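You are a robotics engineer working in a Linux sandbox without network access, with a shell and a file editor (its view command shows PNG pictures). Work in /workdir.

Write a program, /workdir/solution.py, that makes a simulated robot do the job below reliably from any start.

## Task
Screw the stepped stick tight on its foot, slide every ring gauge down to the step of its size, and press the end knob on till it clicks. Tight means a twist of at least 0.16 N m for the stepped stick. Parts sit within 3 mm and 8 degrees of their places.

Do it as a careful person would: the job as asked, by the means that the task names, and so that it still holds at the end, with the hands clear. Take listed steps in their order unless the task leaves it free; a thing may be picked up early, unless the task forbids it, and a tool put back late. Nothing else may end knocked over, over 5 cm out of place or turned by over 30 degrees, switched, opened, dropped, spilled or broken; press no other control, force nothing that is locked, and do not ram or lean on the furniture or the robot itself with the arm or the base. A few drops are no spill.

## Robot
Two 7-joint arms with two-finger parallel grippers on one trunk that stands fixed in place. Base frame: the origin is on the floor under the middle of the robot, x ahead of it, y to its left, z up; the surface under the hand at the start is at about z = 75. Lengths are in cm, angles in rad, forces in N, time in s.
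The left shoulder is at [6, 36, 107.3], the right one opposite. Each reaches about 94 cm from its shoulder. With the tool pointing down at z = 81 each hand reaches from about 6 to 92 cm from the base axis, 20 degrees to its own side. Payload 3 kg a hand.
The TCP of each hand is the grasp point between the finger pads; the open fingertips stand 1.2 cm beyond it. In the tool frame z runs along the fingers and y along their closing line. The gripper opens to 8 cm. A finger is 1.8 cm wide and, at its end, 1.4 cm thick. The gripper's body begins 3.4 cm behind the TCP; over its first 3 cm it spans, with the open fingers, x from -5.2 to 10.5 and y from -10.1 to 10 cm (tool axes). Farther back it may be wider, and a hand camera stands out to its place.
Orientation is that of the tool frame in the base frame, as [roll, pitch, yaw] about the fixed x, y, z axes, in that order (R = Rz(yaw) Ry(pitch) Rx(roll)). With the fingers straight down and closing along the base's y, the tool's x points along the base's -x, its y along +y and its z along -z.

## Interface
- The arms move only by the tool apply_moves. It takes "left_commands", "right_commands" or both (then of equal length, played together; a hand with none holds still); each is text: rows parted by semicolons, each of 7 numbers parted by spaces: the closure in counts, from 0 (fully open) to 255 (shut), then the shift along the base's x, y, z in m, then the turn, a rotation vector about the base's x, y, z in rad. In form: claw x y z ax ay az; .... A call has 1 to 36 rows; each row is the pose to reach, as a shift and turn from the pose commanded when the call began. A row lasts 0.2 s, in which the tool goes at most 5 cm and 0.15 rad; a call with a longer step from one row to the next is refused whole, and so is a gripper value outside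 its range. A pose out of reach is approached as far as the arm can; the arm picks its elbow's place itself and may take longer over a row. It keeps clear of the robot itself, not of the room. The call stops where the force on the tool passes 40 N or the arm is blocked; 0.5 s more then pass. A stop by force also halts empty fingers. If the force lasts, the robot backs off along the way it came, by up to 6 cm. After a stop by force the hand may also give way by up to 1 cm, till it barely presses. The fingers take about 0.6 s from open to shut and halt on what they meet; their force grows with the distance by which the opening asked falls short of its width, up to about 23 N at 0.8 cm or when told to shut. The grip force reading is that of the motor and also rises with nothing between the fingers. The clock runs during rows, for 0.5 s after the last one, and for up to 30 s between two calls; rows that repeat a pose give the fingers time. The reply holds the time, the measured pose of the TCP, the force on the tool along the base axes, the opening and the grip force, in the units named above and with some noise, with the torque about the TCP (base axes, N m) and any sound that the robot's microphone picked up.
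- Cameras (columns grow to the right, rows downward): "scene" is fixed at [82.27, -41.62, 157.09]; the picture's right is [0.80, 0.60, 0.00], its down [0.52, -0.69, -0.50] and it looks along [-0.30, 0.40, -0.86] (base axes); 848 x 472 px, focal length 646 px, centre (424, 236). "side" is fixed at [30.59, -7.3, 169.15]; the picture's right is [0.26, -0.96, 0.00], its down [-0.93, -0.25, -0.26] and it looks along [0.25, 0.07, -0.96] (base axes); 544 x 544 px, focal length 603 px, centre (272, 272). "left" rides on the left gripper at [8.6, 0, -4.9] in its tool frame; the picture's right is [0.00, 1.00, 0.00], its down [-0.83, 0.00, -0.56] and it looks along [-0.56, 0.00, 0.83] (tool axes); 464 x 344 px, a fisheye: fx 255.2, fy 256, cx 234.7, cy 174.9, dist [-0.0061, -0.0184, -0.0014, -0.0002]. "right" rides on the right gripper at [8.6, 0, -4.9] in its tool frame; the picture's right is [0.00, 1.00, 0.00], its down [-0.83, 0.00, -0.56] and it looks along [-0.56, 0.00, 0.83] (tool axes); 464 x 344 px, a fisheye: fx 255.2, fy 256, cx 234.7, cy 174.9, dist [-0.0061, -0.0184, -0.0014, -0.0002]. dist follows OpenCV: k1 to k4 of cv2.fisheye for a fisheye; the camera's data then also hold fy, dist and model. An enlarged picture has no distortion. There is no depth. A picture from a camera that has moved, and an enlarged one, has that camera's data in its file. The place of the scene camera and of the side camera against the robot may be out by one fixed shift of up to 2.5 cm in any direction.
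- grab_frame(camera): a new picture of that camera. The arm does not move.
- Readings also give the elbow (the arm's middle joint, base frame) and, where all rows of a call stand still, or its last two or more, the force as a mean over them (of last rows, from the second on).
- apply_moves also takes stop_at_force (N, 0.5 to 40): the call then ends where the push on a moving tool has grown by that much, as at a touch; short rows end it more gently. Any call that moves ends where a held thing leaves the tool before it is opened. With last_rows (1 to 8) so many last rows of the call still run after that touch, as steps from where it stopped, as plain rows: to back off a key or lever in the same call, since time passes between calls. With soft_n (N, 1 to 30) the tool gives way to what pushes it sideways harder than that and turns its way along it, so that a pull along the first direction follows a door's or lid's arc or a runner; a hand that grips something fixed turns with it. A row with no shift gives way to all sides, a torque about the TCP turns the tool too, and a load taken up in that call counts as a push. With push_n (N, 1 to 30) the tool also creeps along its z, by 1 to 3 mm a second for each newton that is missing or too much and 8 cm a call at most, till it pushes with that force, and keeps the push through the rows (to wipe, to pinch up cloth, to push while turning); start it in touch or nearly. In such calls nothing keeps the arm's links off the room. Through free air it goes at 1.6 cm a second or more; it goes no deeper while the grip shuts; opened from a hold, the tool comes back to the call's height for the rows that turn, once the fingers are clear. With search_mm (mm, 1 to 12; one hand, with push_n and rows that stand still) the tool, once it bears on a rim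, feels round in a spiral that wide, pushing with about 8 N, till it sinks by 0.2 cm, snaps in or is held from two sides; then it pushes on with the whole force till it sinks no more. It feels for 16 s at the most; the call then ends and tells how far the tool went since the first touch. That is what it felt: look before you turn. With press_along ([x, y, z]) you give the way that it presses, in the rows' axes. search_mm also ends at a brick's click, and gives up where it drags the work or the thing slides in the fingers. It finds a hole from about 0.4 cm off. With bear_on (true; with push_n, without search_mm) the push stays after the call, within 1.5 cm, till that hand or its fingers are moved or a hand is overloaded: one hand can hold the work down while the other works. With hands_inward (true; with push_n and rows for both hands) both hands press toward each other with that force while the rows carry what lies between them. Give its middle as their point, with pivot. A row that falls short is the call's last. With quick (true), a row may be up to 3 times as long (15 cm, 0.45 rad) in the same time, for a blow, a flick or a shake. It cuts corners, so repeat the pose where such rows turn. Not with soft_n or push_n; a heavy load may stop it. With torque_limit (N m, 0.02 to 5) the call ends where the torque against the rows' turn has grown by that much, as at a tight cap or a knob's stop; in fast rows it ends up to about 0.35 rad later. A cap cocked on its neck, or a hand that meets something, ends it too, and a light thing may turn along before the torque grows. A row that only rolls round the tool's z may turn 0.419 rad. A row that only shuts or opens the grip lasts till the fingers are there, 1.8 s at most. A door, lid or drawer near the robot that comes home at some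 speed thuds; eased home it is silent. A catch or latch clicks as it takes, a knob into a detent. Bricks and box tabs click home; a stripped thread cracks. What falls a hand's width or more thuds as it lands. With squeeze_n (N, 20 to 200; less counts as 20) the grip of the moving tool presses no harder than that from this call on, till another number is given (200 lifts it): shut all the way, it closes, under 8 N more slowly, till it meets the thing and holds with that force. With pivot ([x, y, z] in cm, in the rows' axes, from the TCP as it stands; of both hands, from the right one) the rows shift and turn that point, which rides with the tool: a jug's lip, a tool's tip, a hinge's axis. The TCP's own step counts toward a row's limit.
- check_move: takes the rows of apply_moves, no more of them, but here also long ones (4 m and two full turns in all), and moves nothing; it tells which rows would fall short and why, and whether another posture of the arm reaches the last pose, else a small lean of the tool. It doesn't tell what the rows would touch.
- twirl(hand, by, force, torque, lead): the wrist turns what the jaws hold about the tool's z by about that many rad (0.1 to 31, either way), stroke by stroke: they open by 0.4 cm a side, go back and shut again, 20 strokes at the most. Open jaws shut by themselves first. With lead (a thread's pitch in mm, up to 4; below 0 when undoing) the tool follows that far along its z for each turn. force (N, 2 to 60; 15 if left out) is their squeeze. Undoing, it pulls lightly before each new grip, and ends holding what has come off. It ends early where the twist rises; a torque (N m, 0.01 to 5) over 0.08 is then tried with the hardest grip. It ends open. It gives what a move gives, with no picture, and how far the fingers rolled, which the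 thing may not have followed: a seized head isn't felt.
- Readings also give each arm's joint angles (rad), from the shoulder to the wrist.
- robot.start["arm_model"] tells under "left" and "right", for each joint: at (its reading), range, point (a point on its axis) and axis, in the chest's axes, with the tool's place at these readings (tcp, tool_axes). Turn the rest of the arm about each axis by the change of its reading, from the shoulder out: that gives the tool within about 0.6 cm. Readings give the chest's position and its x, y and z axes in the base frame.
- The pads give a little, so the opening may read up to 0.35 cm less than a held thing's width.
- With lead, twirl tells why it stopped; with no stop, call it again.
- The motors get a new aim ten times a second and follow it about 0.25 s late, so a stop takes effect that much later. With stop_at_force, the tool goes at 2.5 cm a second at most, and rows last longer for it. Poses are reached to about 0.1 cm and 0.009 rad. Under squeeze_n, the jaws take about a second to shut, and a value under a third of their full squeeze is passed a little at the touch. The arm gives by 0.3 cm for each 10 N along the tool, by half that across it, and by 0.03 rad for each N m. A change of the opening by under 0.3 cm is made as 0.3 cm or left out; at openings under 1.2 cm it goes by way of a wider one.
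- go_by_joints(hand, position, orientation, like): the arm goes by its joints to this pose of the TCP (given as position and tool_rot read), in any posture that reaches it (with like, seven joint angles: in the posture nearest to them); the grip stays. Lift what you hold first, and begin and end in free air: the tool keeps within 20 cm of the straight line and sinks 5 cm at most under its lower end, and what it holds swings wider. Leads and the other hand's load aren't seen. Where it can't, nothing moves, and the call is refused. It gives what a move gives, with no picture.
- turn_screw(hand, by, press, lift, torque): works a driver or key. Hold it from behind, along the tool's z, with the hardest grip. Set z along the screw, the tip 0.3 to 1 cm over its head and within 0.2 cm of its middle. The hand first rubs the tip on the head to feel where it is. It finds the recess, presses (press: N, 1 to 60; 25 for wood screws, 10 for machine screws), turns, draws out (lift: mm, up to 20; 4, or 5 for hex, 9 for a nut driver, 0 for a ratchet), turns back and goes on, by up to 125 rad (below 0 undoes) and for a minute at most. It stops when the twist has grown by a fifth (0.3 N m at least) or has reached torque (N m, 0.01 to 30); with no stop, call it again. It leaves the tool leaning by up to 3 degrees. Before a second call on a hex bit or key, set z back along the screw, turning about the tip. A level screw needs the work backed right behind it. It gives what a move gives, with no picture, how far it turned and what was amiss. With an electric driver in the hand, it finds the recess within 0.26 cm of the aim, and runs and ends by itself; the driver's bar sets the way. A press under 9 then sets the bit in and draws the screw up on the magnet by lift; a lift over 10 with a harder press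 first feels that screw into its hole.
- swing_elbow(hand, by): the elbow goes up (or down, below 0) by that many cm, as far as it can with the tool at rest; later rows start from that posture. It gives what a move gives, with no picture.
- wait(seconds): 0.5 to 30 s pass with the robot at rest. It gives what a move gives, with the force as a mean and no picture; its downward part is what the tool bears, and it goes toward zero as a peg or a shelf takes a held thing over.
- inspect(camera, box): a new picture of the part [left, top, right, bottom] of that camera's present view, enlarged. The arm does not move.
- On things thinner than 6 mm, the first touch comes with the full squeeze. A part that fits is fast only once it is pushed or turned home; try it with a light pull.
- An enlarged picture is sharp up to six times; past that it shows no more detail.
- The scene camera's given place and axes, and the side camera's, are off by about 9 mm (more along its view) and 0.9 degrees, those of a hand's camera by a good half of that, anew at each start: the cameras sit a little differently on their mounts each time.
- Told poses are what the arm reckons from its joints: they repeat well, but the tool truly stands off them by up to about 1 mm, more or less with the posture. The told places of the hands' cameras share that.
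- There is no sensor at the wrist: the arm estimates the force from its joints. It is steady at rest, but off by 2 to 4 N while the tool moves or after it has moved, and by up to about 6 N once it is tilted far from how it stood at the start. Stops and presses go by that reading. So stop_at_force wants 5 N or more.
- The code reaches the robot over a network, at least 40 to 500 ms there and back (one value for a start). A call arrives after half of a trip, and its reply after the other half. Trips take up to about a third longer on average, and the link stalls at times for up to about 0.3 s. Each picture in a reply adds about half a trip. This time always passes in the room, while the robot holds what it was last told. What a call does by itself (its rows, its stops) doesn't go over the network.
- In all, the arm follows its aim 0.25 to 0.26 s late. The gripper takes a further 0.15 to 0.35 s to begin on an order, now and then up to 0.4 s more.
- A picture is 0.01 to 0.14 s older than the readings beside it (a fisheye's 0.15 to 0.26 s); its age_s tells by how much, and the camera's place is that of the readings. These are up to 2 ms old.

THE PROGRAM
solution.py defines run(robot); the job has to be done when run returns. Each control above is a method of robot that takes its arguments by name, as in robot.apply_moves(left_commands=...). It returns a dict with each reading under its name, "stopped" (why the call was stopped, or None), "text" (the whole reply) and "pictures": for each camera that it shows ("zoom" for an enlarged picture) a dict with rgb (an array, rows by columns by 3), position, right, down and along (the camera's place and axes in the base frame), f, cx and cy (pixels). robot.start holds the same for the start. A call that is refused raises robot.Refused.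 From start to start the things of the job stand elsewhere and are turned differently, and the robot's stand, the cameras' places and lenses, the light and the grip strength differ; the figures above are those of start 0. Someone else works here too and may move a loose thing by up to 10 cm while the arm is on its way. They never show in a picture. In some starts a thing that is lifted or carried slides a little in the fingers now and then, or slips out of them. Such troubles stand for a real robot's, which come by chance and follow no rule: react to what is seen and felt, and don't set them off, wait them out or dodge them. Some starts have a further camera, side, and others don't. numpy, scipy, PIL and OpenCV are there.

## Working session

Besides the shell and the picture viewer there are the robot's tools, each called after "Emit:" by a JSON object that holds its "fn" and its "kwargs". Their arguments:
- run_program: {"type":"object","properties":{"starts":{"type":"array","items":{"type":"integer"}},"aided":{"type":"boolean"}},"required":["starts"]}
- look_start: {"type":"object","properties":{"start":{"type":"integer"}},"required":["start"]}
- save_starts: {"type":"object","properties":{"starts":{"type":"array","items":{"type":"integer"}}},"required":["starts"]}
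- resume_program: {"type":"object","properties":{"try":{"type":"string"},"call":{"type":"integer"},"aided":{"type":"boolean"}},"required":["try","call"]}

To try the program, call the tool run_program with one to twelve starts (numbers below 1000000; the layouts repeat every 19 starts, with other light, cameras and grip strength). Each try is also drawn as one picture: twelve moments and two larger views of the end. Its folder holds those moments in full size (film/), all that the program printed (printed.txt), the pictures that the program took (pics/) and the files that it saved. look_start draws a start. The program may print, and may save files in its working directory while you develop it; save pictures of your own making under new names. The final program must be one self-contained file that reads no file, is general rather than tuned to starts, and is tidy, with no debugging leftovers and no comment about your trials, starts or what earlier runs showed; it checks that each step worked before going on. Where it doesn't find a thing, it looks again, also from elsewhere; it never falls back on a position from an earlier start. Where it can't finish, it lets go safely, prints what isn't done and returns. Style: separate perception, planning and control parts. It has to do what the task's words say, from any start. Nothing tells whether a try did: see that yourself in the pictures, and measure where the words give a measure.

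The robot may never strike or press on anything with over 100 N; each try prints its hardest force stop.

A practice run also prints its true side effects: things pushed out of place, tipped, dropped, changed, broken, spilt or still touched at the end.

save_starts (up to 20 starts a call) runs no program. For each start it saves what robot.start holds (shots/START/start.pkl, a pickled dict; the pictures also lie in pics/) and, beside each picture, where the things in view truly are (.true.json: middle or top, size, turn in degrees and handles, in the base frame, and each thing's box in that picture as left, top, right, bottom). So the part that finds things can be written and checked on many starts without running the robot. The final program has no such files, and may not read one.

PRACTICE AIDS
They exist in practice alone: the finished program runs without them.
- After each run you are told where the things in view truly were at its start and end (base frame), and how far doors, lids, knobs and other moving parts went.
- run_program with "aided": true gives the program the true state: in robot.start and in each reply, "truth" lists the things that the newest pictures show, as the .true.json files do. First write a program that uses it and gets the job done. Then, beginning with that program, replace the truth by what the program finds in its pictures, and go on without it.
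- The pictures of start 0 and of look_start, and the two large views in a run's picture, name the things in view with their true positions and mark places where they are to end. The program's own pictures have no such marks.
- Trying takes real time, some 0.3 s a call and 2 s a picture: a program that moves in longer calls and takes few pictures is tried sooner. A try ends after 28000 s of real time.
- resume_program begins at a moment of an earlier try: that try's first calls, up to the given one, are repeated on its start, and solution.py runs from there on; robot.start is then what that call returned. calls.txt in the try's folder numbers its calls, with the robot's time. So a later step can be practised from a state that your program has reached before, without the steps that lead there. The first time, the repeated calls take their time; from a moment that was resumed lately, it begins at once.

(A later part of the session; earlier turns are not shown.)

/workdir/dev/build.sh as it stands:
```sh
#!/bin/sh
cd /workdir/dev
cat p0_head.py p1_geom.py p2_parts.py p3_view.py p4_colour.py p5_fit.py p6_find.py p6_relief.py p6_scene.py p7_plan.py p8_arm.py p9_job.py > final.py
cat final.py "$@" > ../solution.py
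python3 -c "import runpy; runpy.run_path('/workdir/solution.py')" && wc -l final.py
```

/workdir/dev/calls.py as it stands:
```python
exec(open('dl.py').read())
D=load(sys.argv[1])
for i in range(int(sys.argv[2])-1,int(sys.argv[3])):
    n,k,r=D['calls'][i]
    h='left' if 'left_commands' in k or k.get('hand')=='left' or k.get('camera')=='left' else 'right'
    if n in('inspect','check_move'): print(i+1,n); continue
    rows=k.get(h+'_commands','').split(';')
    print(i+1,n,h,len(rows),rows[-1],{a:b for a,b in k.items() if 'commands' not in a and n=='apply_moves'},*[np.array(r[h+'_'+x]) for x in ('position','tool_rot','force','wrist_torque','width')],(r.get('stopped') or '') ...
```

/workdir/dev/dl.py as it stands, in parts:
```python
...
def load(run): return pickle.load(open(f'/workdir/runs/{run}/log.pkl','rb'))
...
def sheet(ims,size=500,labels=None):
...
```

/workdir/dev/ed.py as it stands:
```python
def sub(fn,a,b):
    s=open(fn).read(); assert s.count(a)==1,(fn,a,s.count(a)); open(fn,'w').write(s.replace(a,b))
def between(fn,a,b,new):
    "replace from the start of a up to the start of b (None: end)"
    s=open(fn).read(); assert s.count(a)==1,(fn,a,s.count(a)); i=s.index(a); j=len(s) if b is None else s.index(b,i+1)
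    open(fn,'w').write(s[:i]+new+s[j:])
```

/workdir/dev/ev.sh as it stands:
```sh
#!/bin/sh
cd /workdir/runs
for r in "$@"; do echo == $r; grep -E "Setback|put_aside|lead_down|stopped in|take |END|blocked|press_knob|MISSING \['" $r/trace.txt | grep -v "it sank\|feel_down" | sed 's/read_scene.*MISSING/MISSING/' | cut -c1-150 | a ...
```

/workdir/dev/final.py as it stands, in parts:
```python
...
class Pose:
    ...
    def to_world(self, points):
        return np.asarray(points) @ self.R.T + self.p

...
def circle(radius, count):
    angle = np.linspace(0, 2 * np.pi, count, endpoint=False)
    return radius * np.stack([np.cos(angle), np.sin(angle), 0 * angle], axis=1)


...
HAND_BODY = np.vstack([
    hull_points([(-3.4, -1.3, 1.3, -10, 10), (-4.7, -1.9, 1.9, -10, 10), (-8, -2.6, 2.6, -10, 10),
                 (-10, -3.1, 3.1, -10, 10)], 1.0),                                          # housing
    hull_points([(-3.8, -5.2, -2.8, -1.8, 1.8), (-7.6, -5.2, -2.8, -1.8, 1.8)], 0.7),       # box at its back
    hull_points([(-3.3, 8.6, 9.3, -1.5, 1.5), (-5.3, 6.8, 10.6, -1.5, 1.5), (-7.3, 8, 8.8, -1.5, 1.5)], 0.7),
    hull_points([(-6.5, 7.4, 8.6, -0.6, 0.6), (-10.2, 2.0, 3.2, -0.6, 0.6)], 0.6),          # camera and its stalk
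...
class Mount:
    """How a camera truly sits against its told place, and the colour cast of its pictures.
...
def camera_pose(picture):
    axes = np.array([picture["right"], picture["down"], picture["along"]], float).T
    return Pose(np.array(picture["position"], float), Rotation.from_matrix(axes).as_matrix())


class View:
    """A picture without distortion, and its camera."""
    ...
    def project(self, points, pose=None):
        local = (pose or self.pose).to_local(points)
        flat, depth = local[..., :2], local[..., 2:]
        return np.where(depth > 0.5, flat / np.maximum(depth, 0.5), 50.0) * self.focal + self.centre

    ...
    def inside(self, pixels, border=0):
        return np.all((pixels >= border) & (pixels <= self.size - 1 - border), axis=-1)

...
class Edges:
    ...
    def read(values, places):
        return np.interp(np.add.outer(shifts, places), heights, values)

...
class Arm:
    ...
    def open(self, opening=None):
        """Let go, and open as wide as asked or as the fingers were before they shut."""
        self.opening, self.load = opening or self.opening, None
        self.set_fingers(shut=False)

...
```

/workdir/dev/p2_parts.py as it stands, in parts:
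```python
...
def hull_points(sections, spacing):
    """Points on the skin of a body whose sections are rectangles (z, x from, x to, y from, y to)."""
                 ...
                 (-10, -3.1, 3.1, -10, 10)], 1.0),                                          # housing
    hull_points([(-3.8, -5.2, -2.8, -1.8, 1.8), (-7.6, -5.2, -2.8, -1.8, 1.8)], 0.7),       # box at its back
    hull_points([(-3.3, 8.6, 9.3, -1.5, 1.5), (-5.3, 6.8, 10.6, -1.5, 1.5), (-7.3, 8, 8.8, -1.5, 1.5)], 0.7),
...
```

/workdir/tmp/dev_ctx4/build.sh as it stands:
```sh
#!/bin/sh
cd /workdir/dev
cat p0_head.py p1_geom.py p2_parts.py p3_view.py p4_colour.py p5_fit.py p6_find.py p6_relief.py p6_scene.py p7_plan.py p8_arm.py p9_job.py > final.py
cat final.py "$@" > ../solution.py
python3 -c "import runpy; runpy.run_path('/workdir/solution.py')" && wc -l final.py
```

Emit:
{"fn": "run_program", "kwargs": {"starts": [950012,380009,190016,380017], "aided": true}}

```text
start 950012: the program ran to its end; ended at 915 s after 413 calls; force stops 0; side effects: none; picture: runs/043_start950012/film.png
truly, at the start (base frame, cm): blue ring gauge middle [66.5, 6.3, 76.1], turned 175.0 degrees; orange ring gauge middle [50.0, 3.4, 75.4], turned 65.0 degrees; green ring gauge middle [59.2, 9.4, 75.4], turned 53.0 degrees; purple ring gauge middle [75.6, 0.2, 75.4], turned -164.0 degrees; yellow ring gauge middle [75.6, 6.7, 75.4], turned -48.0 degrees; red ring gauge middle [78.3, -13.8, 76.0], turned -149.0 degrees; teal ring gauge middle [47.2, -11.8, 75.4], turned -96.0 degrees; stepped stick middle [58.5, -9.0, 76.2], turned 39.0 degrees; end knob middle [52.7, 17.4, 75.9], turned 46.0 degrees; gauge board middle [68.7, -20.2, 75.8], turned -99.0 degrees; crucible carriage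 middle [55.0, 38.0, 75.9], turned -93.0 degrees; crucible middle [64.6, 38.3, 76.8], turned -80.0 degrees; plaster flask middle [64.5, 47.0, 78.3], turned -90.0 degrees; flask cradle middle [55.0, 46.5, 76.3], turned -86.0 degrees; stick board middle [63.5, 18.5, 76.0], turned -90.0 degrees; flask chock middle [64.5, 47.0, 76.2], turned -90.0 degrees
truly, at the end (base frame, cm): blue ring gauge middle [65.5, 1.5, 78.9], turned 138.0 degrees; orange ring gauge middle [65.5, 1.5, 80.4], turned 56.0 degrees; green ring gauge middle [65.5, 1.5, 82.0], turned 34.0 degrees; purple ring gauge middle [65.5, 1.5, 83.6], turned -162.0 degrees; yellow ring gauge middle [65.5, 1.5, 85.2], turned -60.0 degrees; red ring gauge middle [65.5, 1.5, 86.8], turned -107.0 degrees; teal ring gauge middle [65.5, 1.5, 88.4], turned -51.0 degrees; stepped stick middle [65.5, 1.5, 83.6], turned -170.0 degrees; end knob middle [65.5, 1.5, 90.6], turned 46.0 degrees; crucible carriage middle [55.0, 38.0, 75.9], turned -93.0 degrees
Done: the stick is tight, and the rings and the knob are on.

start 380009: the program ran to its end; ended at 1058 s after 494 calls; force stops 0; side effects: none; picture: runs/043_start380009/film.png
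truly, at the start (base frame, cm): blue ring gauge middle [57.8, 10.9, 75.4], turned 10.0 degrees; orange ring gauge middle [46.7, 14.9, 75.4], turned 23.0 degrees; green ring gauge middle [62.6, -13.3, 76.4], turned 179.0 degrees; purple ring gauge middle [47.0, -12.6, 75.4], turned -149.0 degrees; yellow ring gauge middle [75.1, 9.9, 75.4], turned 127.0 degrees; red ring gauge middle [69.7, 6.1, 76.4], turned 162.0 degrees; teal ring gauge middle [73.7, -13.2, 76.4], turned 113.0 degrees; stepped stick middle [68.1, 30.3, 76.7], turned 102.0 degrees; end knob middle [46.0, 2.0, 75.9], turned 0.0 degrees; stick board middle [68.6, 24.4, 76.0], turned -70.0 degrees; crucible middle [64.6, 43.3, 76.8], turned -80.0 degrees; crucible carriage middle [55.0, 43.0, 75.9], turned -93.0 degrees; gauge leaflet middle [89.6, 1.8, 88.3], turned -88.0 degrees; gauge board middle [68.8, -10.5, 75.8], turned -98.0 degrees; plaster flask middle [64.5, 52.0, 78.3], turned -90.0 degrees; flask chock middle [64.5, 52.0, 76.2], turned -90.0 degrees
truly, at the end (base frame, cm): blue ring gauge middle [65.5, 6.5, 78.9], turned -1.0 degrees; orange ring gauge middle [65.5, 6.5, 80.4], turned 15.0 degrees; green ring gauge middle [65.5, 6.5, 82.0], turned 116.0 degrees; purple ring gauge middle [65.5, 6.5, 83.6], turned -113.0 degrees; yellow ring gauge middle [65.5, 6.5, 85.2], turned 80.0 degrees; red ring gauge middle [65.5, 6.5, 86.8], turned -168.0 degrees; teal ring gauge middle [65.5, 6.5, 88.4], turned 173.0 degrees; stepped stick middle [65.5, 6.5, 83.6], turned 151.0 degrees; end knob middle [65.5, 6.5, 90.6], turned 1.0 degrees; crucible carriage middle [55.0, 43.0, 75.9], turned -93.0 degrees
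Setback: the right arm was stopped: stopped in row 8 (right hand): the held thing left the tool; the commanded
Setback: the right arm was stopped: stopped in row 9 (right hand): the held thing left the tool; the commanded
Done: the stick is tight, and the rings and the knob are on.

start 190016: the program ran to its end; ended at 1024 s after 499 calls; force stops 0; side effects: none; picture: runs/043_start190016/film.png
truly, at the start (base frame, cm): blue ring gauge middle [51.5, -3.6, 75.4], turned -159.0 degrees; orange ring gauge middle [76.0, 14.6, 75.4], turned 71.0 degrees; green ring gauge middle [75.3, 4.1, 75.4], turned 173.0 degrees; purple ring gauge middle [68.6, 10.9, 75.9], turned -81.0 degrees; yellow ring gauge middle [77.0, 19.5, 75.4], turned 48.0 degrees; red ring gauge middle [42.8, -11.5, 75.4], turned 117.0 degrees; teal ring gauge middle [61.5, 4.6, 76.2], turned -12.0 degrees; stepped stick middle [50.0, 11.0, 76.2], turned 138.0 degrees; end knob middle [62.2, 15.0, 75.9], turned 171.0 degrees; stick board middle [63.5, 23.5, 76.0], turned -90.0 degrees; gauge board middle [63.5, -10.5, 75.8], turned -90.0 degrees; crucible carriage middle [55.0, 43.0, 75.9], turned -93.0 degrees; crucible middle [64.6, 43.3, 76.8], turned -80.0 degrees; flask cradle middle [55.0, 51.5, 76.3], turned -86.0 degrees; plaster flask middle [64.5, 52.0, 78.3], turned -90.0 degrees; flask chock middle [64.5, 52.0, 76.2], turned -90.0 degrees
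truly, at the end (base frame, cm): blue ring gauge middle [65.5, 6.5, 78.9], turned -139.0 degrees; orange ring gauge middle [65.5, 6.5, 80.4], turned 117.0 degrees; green ring gauge middle [65.5, 6.5, 82.0], turned -101.0 degrees; purple ring gauge middle [65.5, 6.5, 83.6], turned -122.0 degrees; yellow ring gauge middle [65.5, 6.5, 85.2], turned 47.0 degrees; red ring gauge middle [65.5, 6.5, 86.8], turned 149.0 degrees; teal ring gauge middle [65.5, 6.5, 88.4], turned -45.0 degrees; stepped stick middle [65.5, 6.5, 83.6], turned -11.0 degrees; end knob middle [65.5, 6.5, 90.6], turned 177.0 degrees
Setback: the purple ring gauge is not where it was.
Setback: the hand met something on its way to the purple ring gauge.
Done: the stick is tight, and the rings and the knob are on.

start 380017: the program ran to its end; ended at 891 s after 424 calls; force stops 0; side effects: none; picture: runs/043_start380017/film.png
truly, at the start (base frame, cm): blue ring gauge middle [78.2, -17.7, 76.4], turned -89.0 degrees; orange ring gauge middle [79.1, -7.8, 75.4], turned 74.0 degrees; green ring gauge middle [71.6, -12.9, 76.1], turned 97.0 degrees; purple ring gauge middle [61.9, -29.0, 76.1], turned 85.0 degrees; yellow ring gauge middle [72.3, -19.3, 76.4], turned 12.0 degrees; red ring gauge middle [64.0, -8.6, 75.4], turned 93.0 degrees; teal ring gauge middle [49.9, -17.7, 75.4], turned -69.0 degrees; stepped stick middle [59.7, 2.0, 76.2], turned 110.0 degrees; end knob middle [79.1, 2.2, 75.9], turned -123.0 degrees; stick board middle [68.5, 13.5, 76.0], turned -90.0 degrees; crucible carriage middle [60.0, 33.0, 75.9], turned -93.0 degrees; crucible middle [69.6, 33.3, 76.8], turned -80.0 degrees; gauge board middle [70.3, -21.5, 75.8], turned -94.0 degrees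; flask cradle middle [60.0, 41.5, 76.3], turned -86.0 degrees; plaster flask middle [69.5, 42.0, 78.3], turned -90.0 degrees
truly, at the end (base frame, cm): blue ring gauge middle [70.5, -3.5, 78.9], turned -78.0 degrees; orange ring gauge middle [70.5, -3.5, 80.4], turned 104.0 degrees; green ring gauge middle [70.5, -3.5, 82.0], turned 50.0 degrees; purple ring gauge middle [70.5, -3.5, 83.6], turned -135.0 degrees; yellow ring gauge middle [70.5, -3.5, 85.2], turned 65.0 degrees; red ring gauge middle [70.5, -3.5, 86.8], turned 132.0 degrees; teal ring gauge middle [70.5, -3.5, 88.4], turned -118.0 degrees; stepped stick middle [70.5, -3.5, 83.6], turned 133.0 degrees; end knob middle [70.5, -3.5, 90.6], turned 166.0 degrees
Setback: the end knob is not where it was.
Done: the stick is tight, and the rings and the knob are on.
```

```bash
cd /workdir/dev; ./ev.sh 043_start950012 043_start380009 043_start190016 043_start380017; cd ../runs; grep -h -B1 "second look" 043_*/trace.txt | grep -v '^--' | cut -c12-140
```

```text
== 043_start950012
  136 #108 put_aside blue ring gauge
  187 #121    take left h-100 t2 c1.9 w2.81 z77.33
  198 #128 put_aside stepped stick
  224 #139    take right h-14 t96 c0.1 w2.07 z76.81
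  567 #244 lead_down orange ring gauge
  639 #275    take left h20 t38 c1.4 w2.46 z76.57
  755 #332 put_aside red ring gauge
  776 #341    take right h-165 t-44 c3.9 w1.86 z76.37
  915 #413 END pics 92 cpu 67 elbow ymax 49 ymin -45 zmin 114
== 043_start380009
  138 #109 put_aside red ring gauge
  195 #123    take left h-20 t0 c1.1 w1.87 z77.16
  586 #257     apply_moves stopped in row 8 (right hand): the held thing left the tool; the commanded pose is now the measured one []
Setback: the right arm was stopped: stopped in row 8 (right hand): the held thing left the tool; the commanded pose is now the measured one.
  695 #316    take right h100 t38 c1.5 w2.44 z77.59
  879 #404     apply_moves stopped in row 9 (right hand): the held thing left the tool; the commanded pose is now the measured one []
Setback: the right arm was stopped: stopped in row 9 (right hand): the held thing left the tool; the commanded pose is now the measured one.
  981 #455    take right h-30 t38 c1.4 w1.65 z77.54
 1058 #494 END pics 143 cpu 128 elbow ymax 39 ymin -40 zmin 117
== 043_start190016
  128 #108 put_aside teal ring gauge
  174 #116    take left h0 t-0 c1.3 w1.64 z77.22
  183 #123 put_aside purple ring gauge
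Setback: the purple ring gauge is not where it was.
  253 #187 put_aside green ring gauge
  304 #197    take left h-140 t-0 c1.6 w2.42 z76.31
Setback: the hand met something on its way to the purple ring gauge.
  830 #399    take left h50 t24 c2.6 w2.18 z76.75
 1023 #499 END pics 159 cpu 117 elbow ymax 41 ymin -40 zmin 114
== 043_start380017
  120 #104 put_aside green ring gauge
  179 #120    take right h-54 t6 c2.0 w2.52 z77.29
  189 #127 put_aside orange ring gauge
  200 #134    take right h-40 t0 c1.7 w2.64 z76.36
Setback: the end knob is not where it was.
  862 #408    take left h-20 t-0 c0.0 w1.77 z76.78
  891 #424 END pics 111 cpu 95 elbow ymax 44 ymin -51 zmin 110
   find_again p50 red ri 0.57 moved[-0.07 -0.04  0.47] tilt 27.9 err[ 0.22 -0.07  0.27] tilt 28/11
   second look p51 red ri 0.51 moved[ 0.01 -0.03 -0.47] tilt 0.0 err[ 0.04 -0.01 -0.15] tilt 0/11
   find_again p69 green  0.70 moved[-0.11 -0.03  0.29] tilt 30.0 err[-0.1  -0.02  0.46] tilt 30/0
   second look p70 green  0.88 moved[-0.09 -0.09 -0.47] tilt 0.0 err[-0.01  0.02  0.05] tilt 0/0
   find_again p50 green  0.96 moved[-0.24 -0.05 -0.03] tilt 33.5 err[ 0.01 -0.04 -0.02] tilt 33/34
   second look p51 green  0.93 moved[ 0.01 -0.   -0.01] tilt 33.2 err[ 0.02 -0.05 -0.03] tilt 33/34
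   find_again p74 purple 0.87 moved[ 0.02 -0.06  0.01] tilt 36.4 err[-0.01 -0.01 -0.05] tilt 36/36
   second look p75 purple 0.89 moved[-0.03 -0.01 -0.02] tilt 35.1 err[-0.03 -0.02 -0.06] tilt 35/36
   find_again p49 blue r 0.94 moved[0.03 0.05 0.  ] tilt 30.9 err[0.02 0.01 0.03] tilt 31/31
   second look p50 blue r 0.92 moved[-0.    0.01 -0.01] tilt 30.4 err[0.02 0.02 0.02] tilt 30/31
```

```bash
cd /workdir/runs; sed -n '/put_aside red/,+8p' 043_start950012/trace.txt | cut -c1-170; echo; grep -n -E "read_scene|purple|Setback|green" 043_start190016/trace.txt | cut -c1-330
```

```text
  755 #332 put_aside red ring gauge
  768 #338    find_again p81 red ri 0.66 moved[ 0.01  0.03 -0.  ] tilt 43.4 err[ 0.06 -0.1  -0.01] tilt 43/43
  776 #341    take right h-165 t-44 c3.9 w1.86 z76.37
  783 #345      down 1.98 of 2.00  F [-1.4 -0.2  0.1] over -10.80
  786 #348    find_again p82 red ri 0.98 moved[-0.39 -0.4   0.  ] tilt 0.0 err[ 0.04 -0.01  0.05] tilt 0/0
  786 #348 slide_on_ring red ring gauge
  796 #352    find_again p83 red ri 0.90 moved[0.02 0.01 0.  ] tilt 0.0 err[ 0.05 -0.01  0.05] tilt 0/0
  802 #355    take right h-20 t38 c1.4 w1.83 z76.60
  809 #360    find_in_hand p84 red ri 0.78 moved[-0.08 -0.16 -0.04] tilt 0.9 err[-0.   -0.02 -0.06] tilt 1/0

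4:  128 #108    read_scene p49 foot [65.45  6.44 75.  ] step [50.1 10.8 76.2] 96; blue [51.4 -3.8 75.4] 0; oran [76.  14.6 75.4] 0; gree [75.3  4.1 75.4] 0; purp [68.6 10.9 75.9] 27; yell [77.1 19.5 75.4] 0; red  [ 42.8 -11.6  75.4] 0; teal [61.5  4.6 76.3] 0; end  [62.2 15.  76. ] 0 MISSING []
12:  183 #123 put_aside purple ring gauge
13:  196 #128    find_again p52 purple 0.00 moved[0. 0. 0.] tilt 27.4 err[-7.64  0.65  0.54] tilt 27/0
14:Setback: the purple ring gauge is not where it was.
19:  253 #187    read_scene p91 foot [65.45  6.44 75.  ] step [50.1 10.8 76.2] 96; blue [51.4 -3.7 75.4] 0; oran [76.  14.6 75.4] 0; gree [75.3  4.1 75.4] 0; purp [76.2 10.1 75.4] 0; yell [77.1 19.5 75.4] 0; red  [ 42.8 -11.6  75.4] 0; teal [52.   4.9 75.4] 0; end  [62.2 15.  76. ] 0 MISSING []
21:  253 #187 put_aside green ring gauge
22:  299 #194    find_again p92 green  1.00 moved[-0.05 -0.04  0.  ] tilt 0.0 err[-0.04 -0.02  0.05] tilt 0/0
25:  315 #204    find_again p93 green  0.98 moved[0.03 0.02 0.  ] tilt 0.0 err[-0.   -0.05  0.05] tilt 0/0
57:  665 #310 slide_on_ring green ring gauge
58:  677 #315    find_again p110 green  0.83 moved[-0.05  0.13  0.  ] tilt 0.0 err[-0.06  0.08  0.05] tilt 0/0
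60:  698 #324    find_in_hand p111 green  0.82 moved[-0.03 -0.11  0.08] tilt 0.4 err[ 0.05 -0.06  0.12] tilt 0/0
63:  714 #331    find_on_stick p112 green  0.52 over -0.08 err[-0.03 -0.05 -0.03] tilt 4/1
64:  714 #331 slide_on_ring purple ring gauge
66:  724 #336    find_again p113 purple 0.96 moved[-0.01  0.04  0.  ] tilt 0.0 err[ 0.03 -0.02  0.05] tilt 0/0
67:Setback: the hand met something on its way to the purple ring gauge.
70:  742 #346    find_on_stick p114 purple 0.00 over -0.50 err[-10.75  -3.76   7.75] tilt 0/0
71:  781 #388    read_scene p143 foot [65.45  6.44 75.  ] purp [76.2 10.1 75.4] 0; yell [77.1 19.5 75.4] 0; red  [ 42.8 -11.6  75.4] 0; teal [52.   4.9 75.4] 0; end  [62.2 15.  76. ] 0 MISSING []
72:  781 #388 slide_on_ring purple ring gauge
74:  823 #396    find_again p144 purple 0.94 moved[-0.01  0.03  0.  ] tilt 0.0 err[ 0.03 -0.05  0.05] tilt 0/0
76:  837 #404    find_in_hand p145 purple 0.80 moved[ 0.03 -0.03  0.01] tilt 2.1 err[0.07 0.02 0.11] tilt 2/1
79:  854 #412    find_on_stick p146 purple 0.88 over -0.02 err[-0.02 -0.02  0.03] tilt 2/1
```

```bash
cd /workdir/dev; python3 calls.py 043_start190016 334 340 | cut -c1-420; sed -n 60,70p ../runs/043_start190016/trace.txt | cut -c1-200
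```

```text
334 go_by_joints left 1  {} [76.13 10.12 80.65] [ 3.14 -0.42 -0.34] [ 1.9 -1.9  0.1] [ 0.25  0.17 -0.09] 4.02 
335 apply_moves left 3 142 0.00000 0.00000 0.00000 0.00000 0.00000 0.00000 {} [76.12 10.09 80.63] [ 3.14 -0.42 -0.34] [ 1.7 -2.3  0.6] [ 0.3   0.16 -0.02] 3.51 
336 inspect
337 apply_moves left 3 142 -0.00018 0.00003 -0.02069 0.00399 -0.00131 -0.00320 {} [76.09 10.11 78.56] [ 3.13 -0.41 -0.34] [ 3.1 -1.2  1.3] [0.23 0.4  0.16] 3.51 
338 apply_moves left 10 142 0.00012 -0.00017 -0.01999 0.00575 -0.00725 -0.00559 {'stop_at_force': 7} [76.18 10.08 77.56] [-3.14 -0.41 -0.35] [ 5.6 -0.8 -0.2] [ 0.19  0.53 -0.02] 3.51 stopped in row 5 (left hand): the force 
339 wait right 1  {} [ 42.18 -35.9  118.05] [-3.14  0.01  3.14] [-0.4 -2.   1.1] [ 0.36 -0.03  0.17] 4.17 
340 apply_moves left 3 142 0.00000 0.00000 0.00000 0.00000 0.00000 0.00000 {} [76.22 10.08 77.6 ] [-3.13 -0.41 -0.35] [ 6.1 -2.  -0.2] [0.21 0.65 0.1 ] 3.51 
  698 #324    find_in_hand p111 green  0.82 moved[-0.03 -0.11  0.08] tilt 0.4 err[ 0.05 -0.06  0.12] tilt 0/0
  698 #324    axis_as_seen p111 [0.06 0.03 0.  ]
  705 #326      down 8.56 of 10.02 TOUCH F [ 3.  -1.7 -1.5] over 1.54
  714 #331    find_on_stick p112 green  0.52 over -0.08 err[-0.03 -0.05 -0.03] tilt 4/1
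  714 #331 slide_on_ring purple ring gauge
  721 #333 take_posture left [ 0.5   0.85 -0.13] -> [0.34 0.84 0.01] at [76. 10. 81.]
  724 #336    find_again p113 purple 0.96 moved[-0.01  0.04  0.  ] tilt 0.0 err[ 0.03 -0.02  0.05] tilt 0/0
Setback: the hand met something on its way to the purple ring gauge.
  727 #338 recover 
  733 #341 survey 
  742 #346    find_on_stick p114 purple 0.00 over -0.50 err[-10.75  -3.76   7.75] tilt 0/0
```

```bash
cd /workdir/runs/043_start190016; ls film; grep -n -E "^ *(337|338|339|340)\b" calls.txt | cut -c1-200
```

```text
00_0s.png
01_34s.png
02_66s.png
03_92s.png
04_118s.png
05_178s.png
06_244s.png
07_333s.png
08_533s.png
09_664s.png
10_864s.png
11_1024s.png
337:337 725.8 s apply_moves
338:338 727.4 s apply_moves
339:339 728.5 s wait
340:340 729.8 s apply_moves
```

View /workdir/runs/043_start190016/film.png

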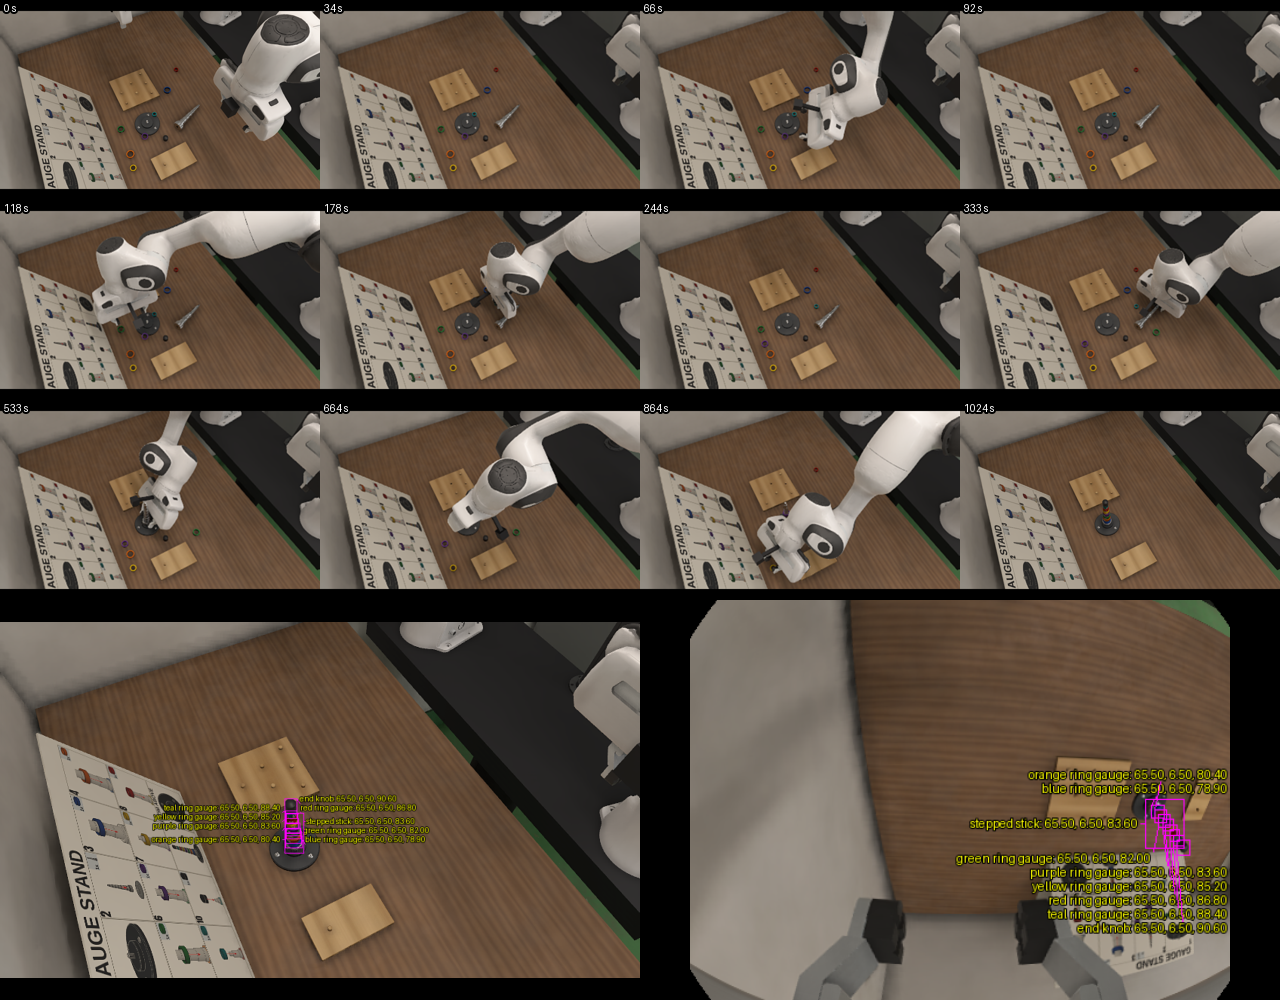

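```bash
cd /workdir/dev; cat > g6.py <<'E'
exec(open('dl.py').read())
ims=[]
for run in sys.argv[1:]:
    D=load(run); s=D['start']
    for cam in ('scene','side'):
        if cam not in s['pictures']: continue
        p=s['pictures'][cam]; v=View(p['rgb'],camera_pose(p),p['f'],(p['cx'],p['cy']),Mount())
        for h in ('left','right'):
            pose=Pose(np.array(s[h+'_position']),Rotation.from_euler('xyz',s[h+'_tool_rot']).as_matrix())
            c=v.project(pose.to_world([0,0,-10.]))
            if not v.inside(c,20): continue
            im=cv2.resize(p['rgb'][:,:,::-1],None,fx=3,fy=3,interpolation=cv2.INTER_CUBIC)
            for u in v.project(pose.to_world(HAND_BODY[::2])): cv2.circle(im,tuple(int(x) for x in u*3+1),1,(0,255,0),-1)
            for pt,col in (([0,8.8,-13],(0,0,255)),([0,-8.8,-13],(255,0,0))): cv2.circle(im,tuple(int(x) for x in v.project(pose.to_world(pt))*3+1),7,col,-1)
            im=cv2.copyMakeBorder(im,450,450,450,450,0); x,y=(c*3).astype(int)+450
            ims.append(im[y-450:y+450,x-450:x+450])
print(len(ims)); sheet(ims[:4],750)
E
python3 g6.py 043_start190016 043_start380017
```

```text
4
```

View /workdir/tmp/sheet.png

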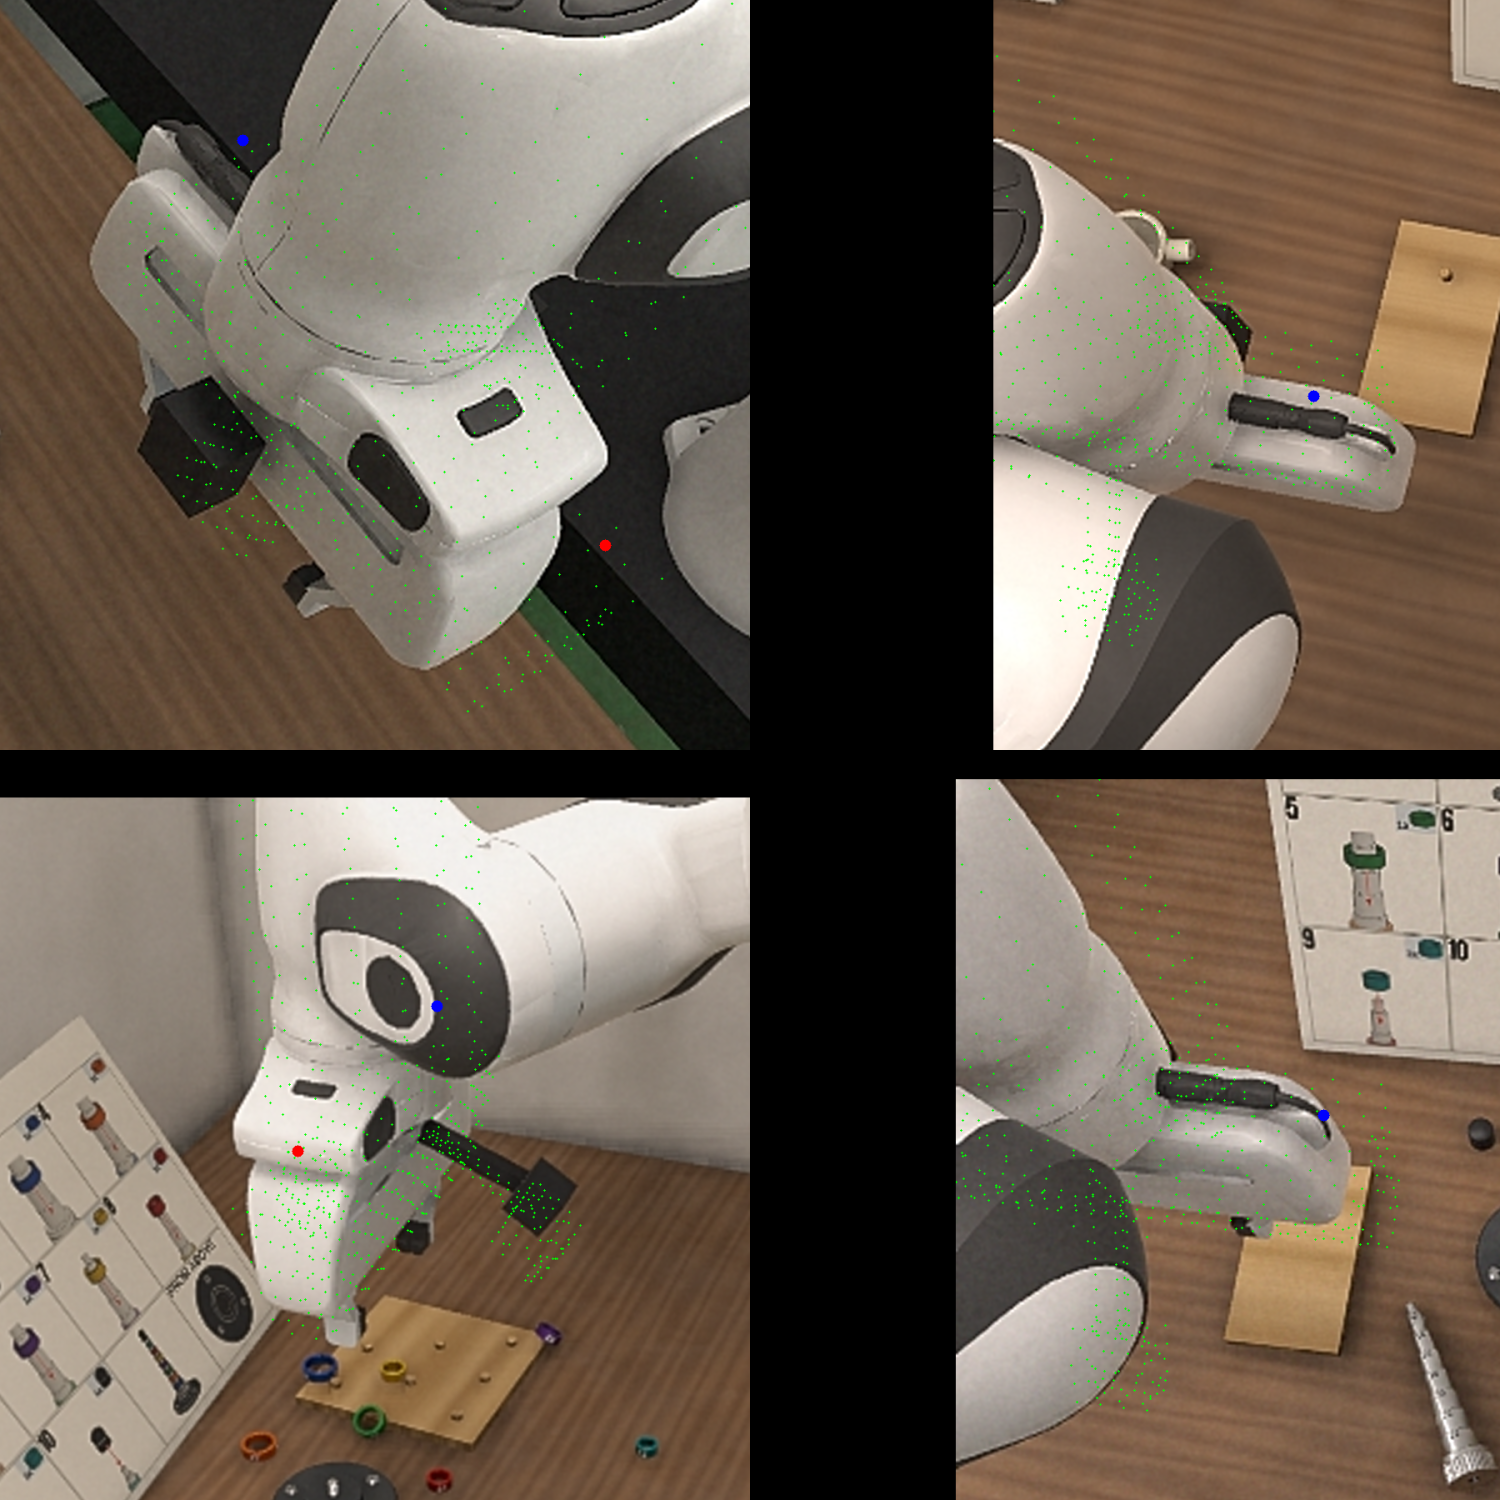

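```bash
cd /workdir/dev; python3 - <<'E'
from ed import *
sub('p2_parts.py','''    hull_points([(-3.8, -5.2, -2.8''','''    hull_points([(-11, -3.1, 3.1, 4.5, 9.2), (-15.5, -3.1, 3.1, 4.5, 9.2)], 1.0),           # handle over one end
    hull_points([(-11, -1.0, 1.0, -9.5, -5.5), (-13, -1.0, 1.0, -9.0, -5.5)], 1.0),         # cable over the other
    hull_points([(-3.8, -5.2, -2.8''')
E
sed -n '/^HAND_BODY/,/wrist$/p' p2_parts.py; cat t_plan.py | head -40; sed -n '/lead_down orange/,+12p' ../runs/043_start950012/trace.txt | cut -c1-150;  grep -B7 'lead_down orange' ../runs/043_start950012/trace.txt | cut -c1-150
```

```text
HAND_BODY = np.vstack([
    hull_points([(-3.4, -1.3, 1.3, -10, 10), (-4.7, -1.9, 1.9, -10, 10), (-8, -2.6, 2.6, -10, 10),
                 (-10, -3.1, 3.1, -10, 10)], 1.0),                                          # housing
    hull_points([(-11, -3.1, 3.1, 4.5, 9.2), (-15.5, -3.1, 3.1, 4.5, 9.2)], 1.0),           # handle over one end
    hull_points([(-11, -1.0, 1.0, -9.5, -5.5), (-13, -1.0, 1.0, -9.0, -5.5)], 1.0),         # cable over the other
    hull_points([(-3.8, -5.2, -2.8, -1.8, 1.8), (-7.6, -5.2, -2.8, -1.8, 1.8)], 0.7),       # box at its back
    hull_points([(-3.3, 8.6, 9.3, -1.5, 1.5), (-5.3, 6.8, 10.6, -1.5, 1.5), (-7.3, 8, 8.8, -1.5, 1.5)], 0.7),
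    hull_points([(-6.5, 7.4, 8.6, -0.6, 0.6), (-10.2, 2.0, 3.2, -0.6, 0.6)], 0.6),          # camera and its stalk
    *(circle(5.5, 30) - UP * depth for depth in np.arange(11.0, 28.0, 1.5))])               # wrist
import os; os.environ['OMP_NUM_THREADS']=os.environ['OPENBLAS_NUM_THREADS']='1'
from ds import *
exec(open('p8_arm.py').read())
from multiprocessing import Pool
cv2.setNumThreads(1)
def scene_of(s):
    D=pickle.load(open(RUNS[s]+'/log.pkl','rb')); T=D['truth']; F=np.array(T['crucible']['centre'])+[0.9,-36.8,0]; F[2]=75
    class R: start=D['start']
    arms=[Arm(R,h) for h in('left','right')]; foot=Part(FOOT,F,UP)
    ground=Relief(np.load(f'../tmp/ground{s}.npy')).with_parts([foot])
    loose={sh:(lambda p: flat_on(ground,p) if p.tilt<0.02 else p)(Part(sh,*x)) for sh,x in zip(LOOSE,pickle.load(open(f'../tmp/parts{s}.pkl','rb')))}
    return Scene(foot,ground,loose,[]),arms
def d(g): return f"{g.arm.hand[0]}{np.degrees(g.pose.swing_and_twist()[1]):.0f}/{np.degrees(held_tilt(g.held)):.0f} c{g.cost:.1f}"
def one(s):
    sc,arms=scene_of(s); t=time.time(); line=f'{s:2d} '
    G=[g for g in plan_grasps(sc,arms,sc.loose[STICK])[:12] if can_be_erected(sc,g)]
    line+='stick '+(d(G[0]) if G else 'NO '+str([d(g) for g in plan_grasps(sc,arms,sc.loose[STICK],grip=STICK_BALANCE)[:1]]))
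    P=plan_tightening(sc,arms); line+=' tight '+(f"{P[0][0].hand[0]}{np.degrees(P[0][1][0].swing_and_twist()[1]):.0f}x{len(P[0][1])}" if P else 'NO')
    built=replace(sc,loose={k:v for k,v in sc.loose.items() if k is not STICK},stand=[sc.place_of(STICK)])
    for sh in LOOSE[1:]:
        p=sc.loose[sh]; G=plan_grasps(built,arms,p,best_tilt(sh)); ok=[g for g in G[:10] if can_be_seated(built,g)]
        line+=f' |{sh.name[:3]}'+(f'({sc.off_foot(p):.0f})' if sc.off_foot(p)<12 else '')+' '
        if ok: line+=d(ok[0])+(f' d{seating(built,ok[0].held,ok[0].opening,np.zeros(1))[2][0]:.1f}' if sh in RINGS[:3] else '')
        else:
            line+=('RELOC '+d(G[0]) if G else 'NONE')
            G=plan_grasps(sc,arms,p); line+=' early '+(d(G[0]) if G else 'NONE!!')
        built.stand=built.stand+[sc.place_of(sh)]; del built.loose[sh]
    return line+' %.0fs'%(time.time()-t)
if __name__=='__main__':
    for line in Pool(2).imap(one,[int(a) for a in sys.argv[1:]] or sorted(RUNS)): print(line)
  567 #244 lead_down orange ring gauge
  581 #248      down 11.62 of 11.60  F [ 1.5 -0.2 -0.2] 
  584 #250      down 0.11 of 0.24  F [ 1.  -0.2  2.6] 
  593 #255    find_on_stick p70 orange 0.80 over 0.61 err[ 0.03 -0.02  0.06] tilt 3/5
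  609 #260      down 11.60 of 11.62  F [ 1.1 -0.7  1.8] 
  612 #262      down 0.09 of 0.15  F [5.  0.  2.7] 
  625 #268    find_on_stick p71 orange 0.84 over 0.01 err[ 0.05 -0.01  0.06] tilt 2/1
  625 #268 slide_on_ring green ring gauge
  633 #272    find_again p72 green  0.90 moved[-0.02  0.03  0.  ] tilt 0.0 err[-0.08  0.01  0.05] tilt 0/0
  639 #275    take left h20 t38 c1.4 w2.46 z76.57
  646 #280    find_in_hand p73 green  0.83 moved[0.   0.02 0.02] tilt 0.6 err[ 0.01 -0.01 -0.02] tilt 1/0
  646 #280    axis_as_seen p73 [-0.01  0.    0.  ]
  654 #282      down 10.01 of 10.00  F [ 1.5 -1.9  0.3] over 0.07
  536 #229    find_again p67 orange 0.81 moved[0.06 0.06 0.  ] tilt 0.0 err[-0.02 -0.03  0.05] tilt 0/0
  542 #232    take left h10 t38 c1.6 w2.65 z76.60
  549 #237    find_in_hand p68 orange 0.66 moved[-0.07  0.05 -0.06] tilt 1.4 err[-0.1   0.05 -0.14] tilt 1/0
  549 #237    axis_as_seen p68 [-0.03  0.02  0.  ]
  558 #239      down 11.07 of 11.60 TOUCH F [ 1.6 -0.7 -0.6] over 0.61
  567 #244    find_on_stick p69 orange 0.86 over 0.74 err[ 0.03 -0.01 -0.02] tilt 6/6
  567 #244 slide_on_ring orange ring gauge
  567 #244 lead_down orange ring gauge
```

```bash
cd /workdir/dev; time python3 t_plan.py > /workdir/tmp/plan_new.txt; cp p2_parts.py /workdir/tmp/p2_new.py; sed -i '/handle over one end/d;/cable over the other/d' p2_parts.py; python3 t_plan.py > /workdir/tmp/plan_old.txt; cp /workdir/tmp/p2_new.py p2_parts.py; python3 - <<'E'
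for a,b in zip(open('/workdir/tmp/plan_old.txt'),open('/workdir/tmp/plan_new.txt')):
    A,B=a.rsplit(' ',1)[0].split('|'),b.rsplit(' ',1)[0].split('|')
    print(a[:3],[(x,y) for x,y in zip(A,B) if x!=y])
E
```

```text
 1  [('red l-0/38 c1.3 ', 'red l-0/24 c1.9 ')]
 2  [('tea l10/38 c1.4 ', 'tea l-70/38 c1.4 ')]
 3  []
 4  []
 5  []
 6  []
 7  []
 8  []
 9  []
10  []
11  []
13  []
14  []
15  []
18  []
19  []
real	0m54.933s
user	1m40.432s
sys	0m3.528s
```

```bash
cd /workdir/dev; ./build.sh wrap.py
```

```text
2321 final.py
```

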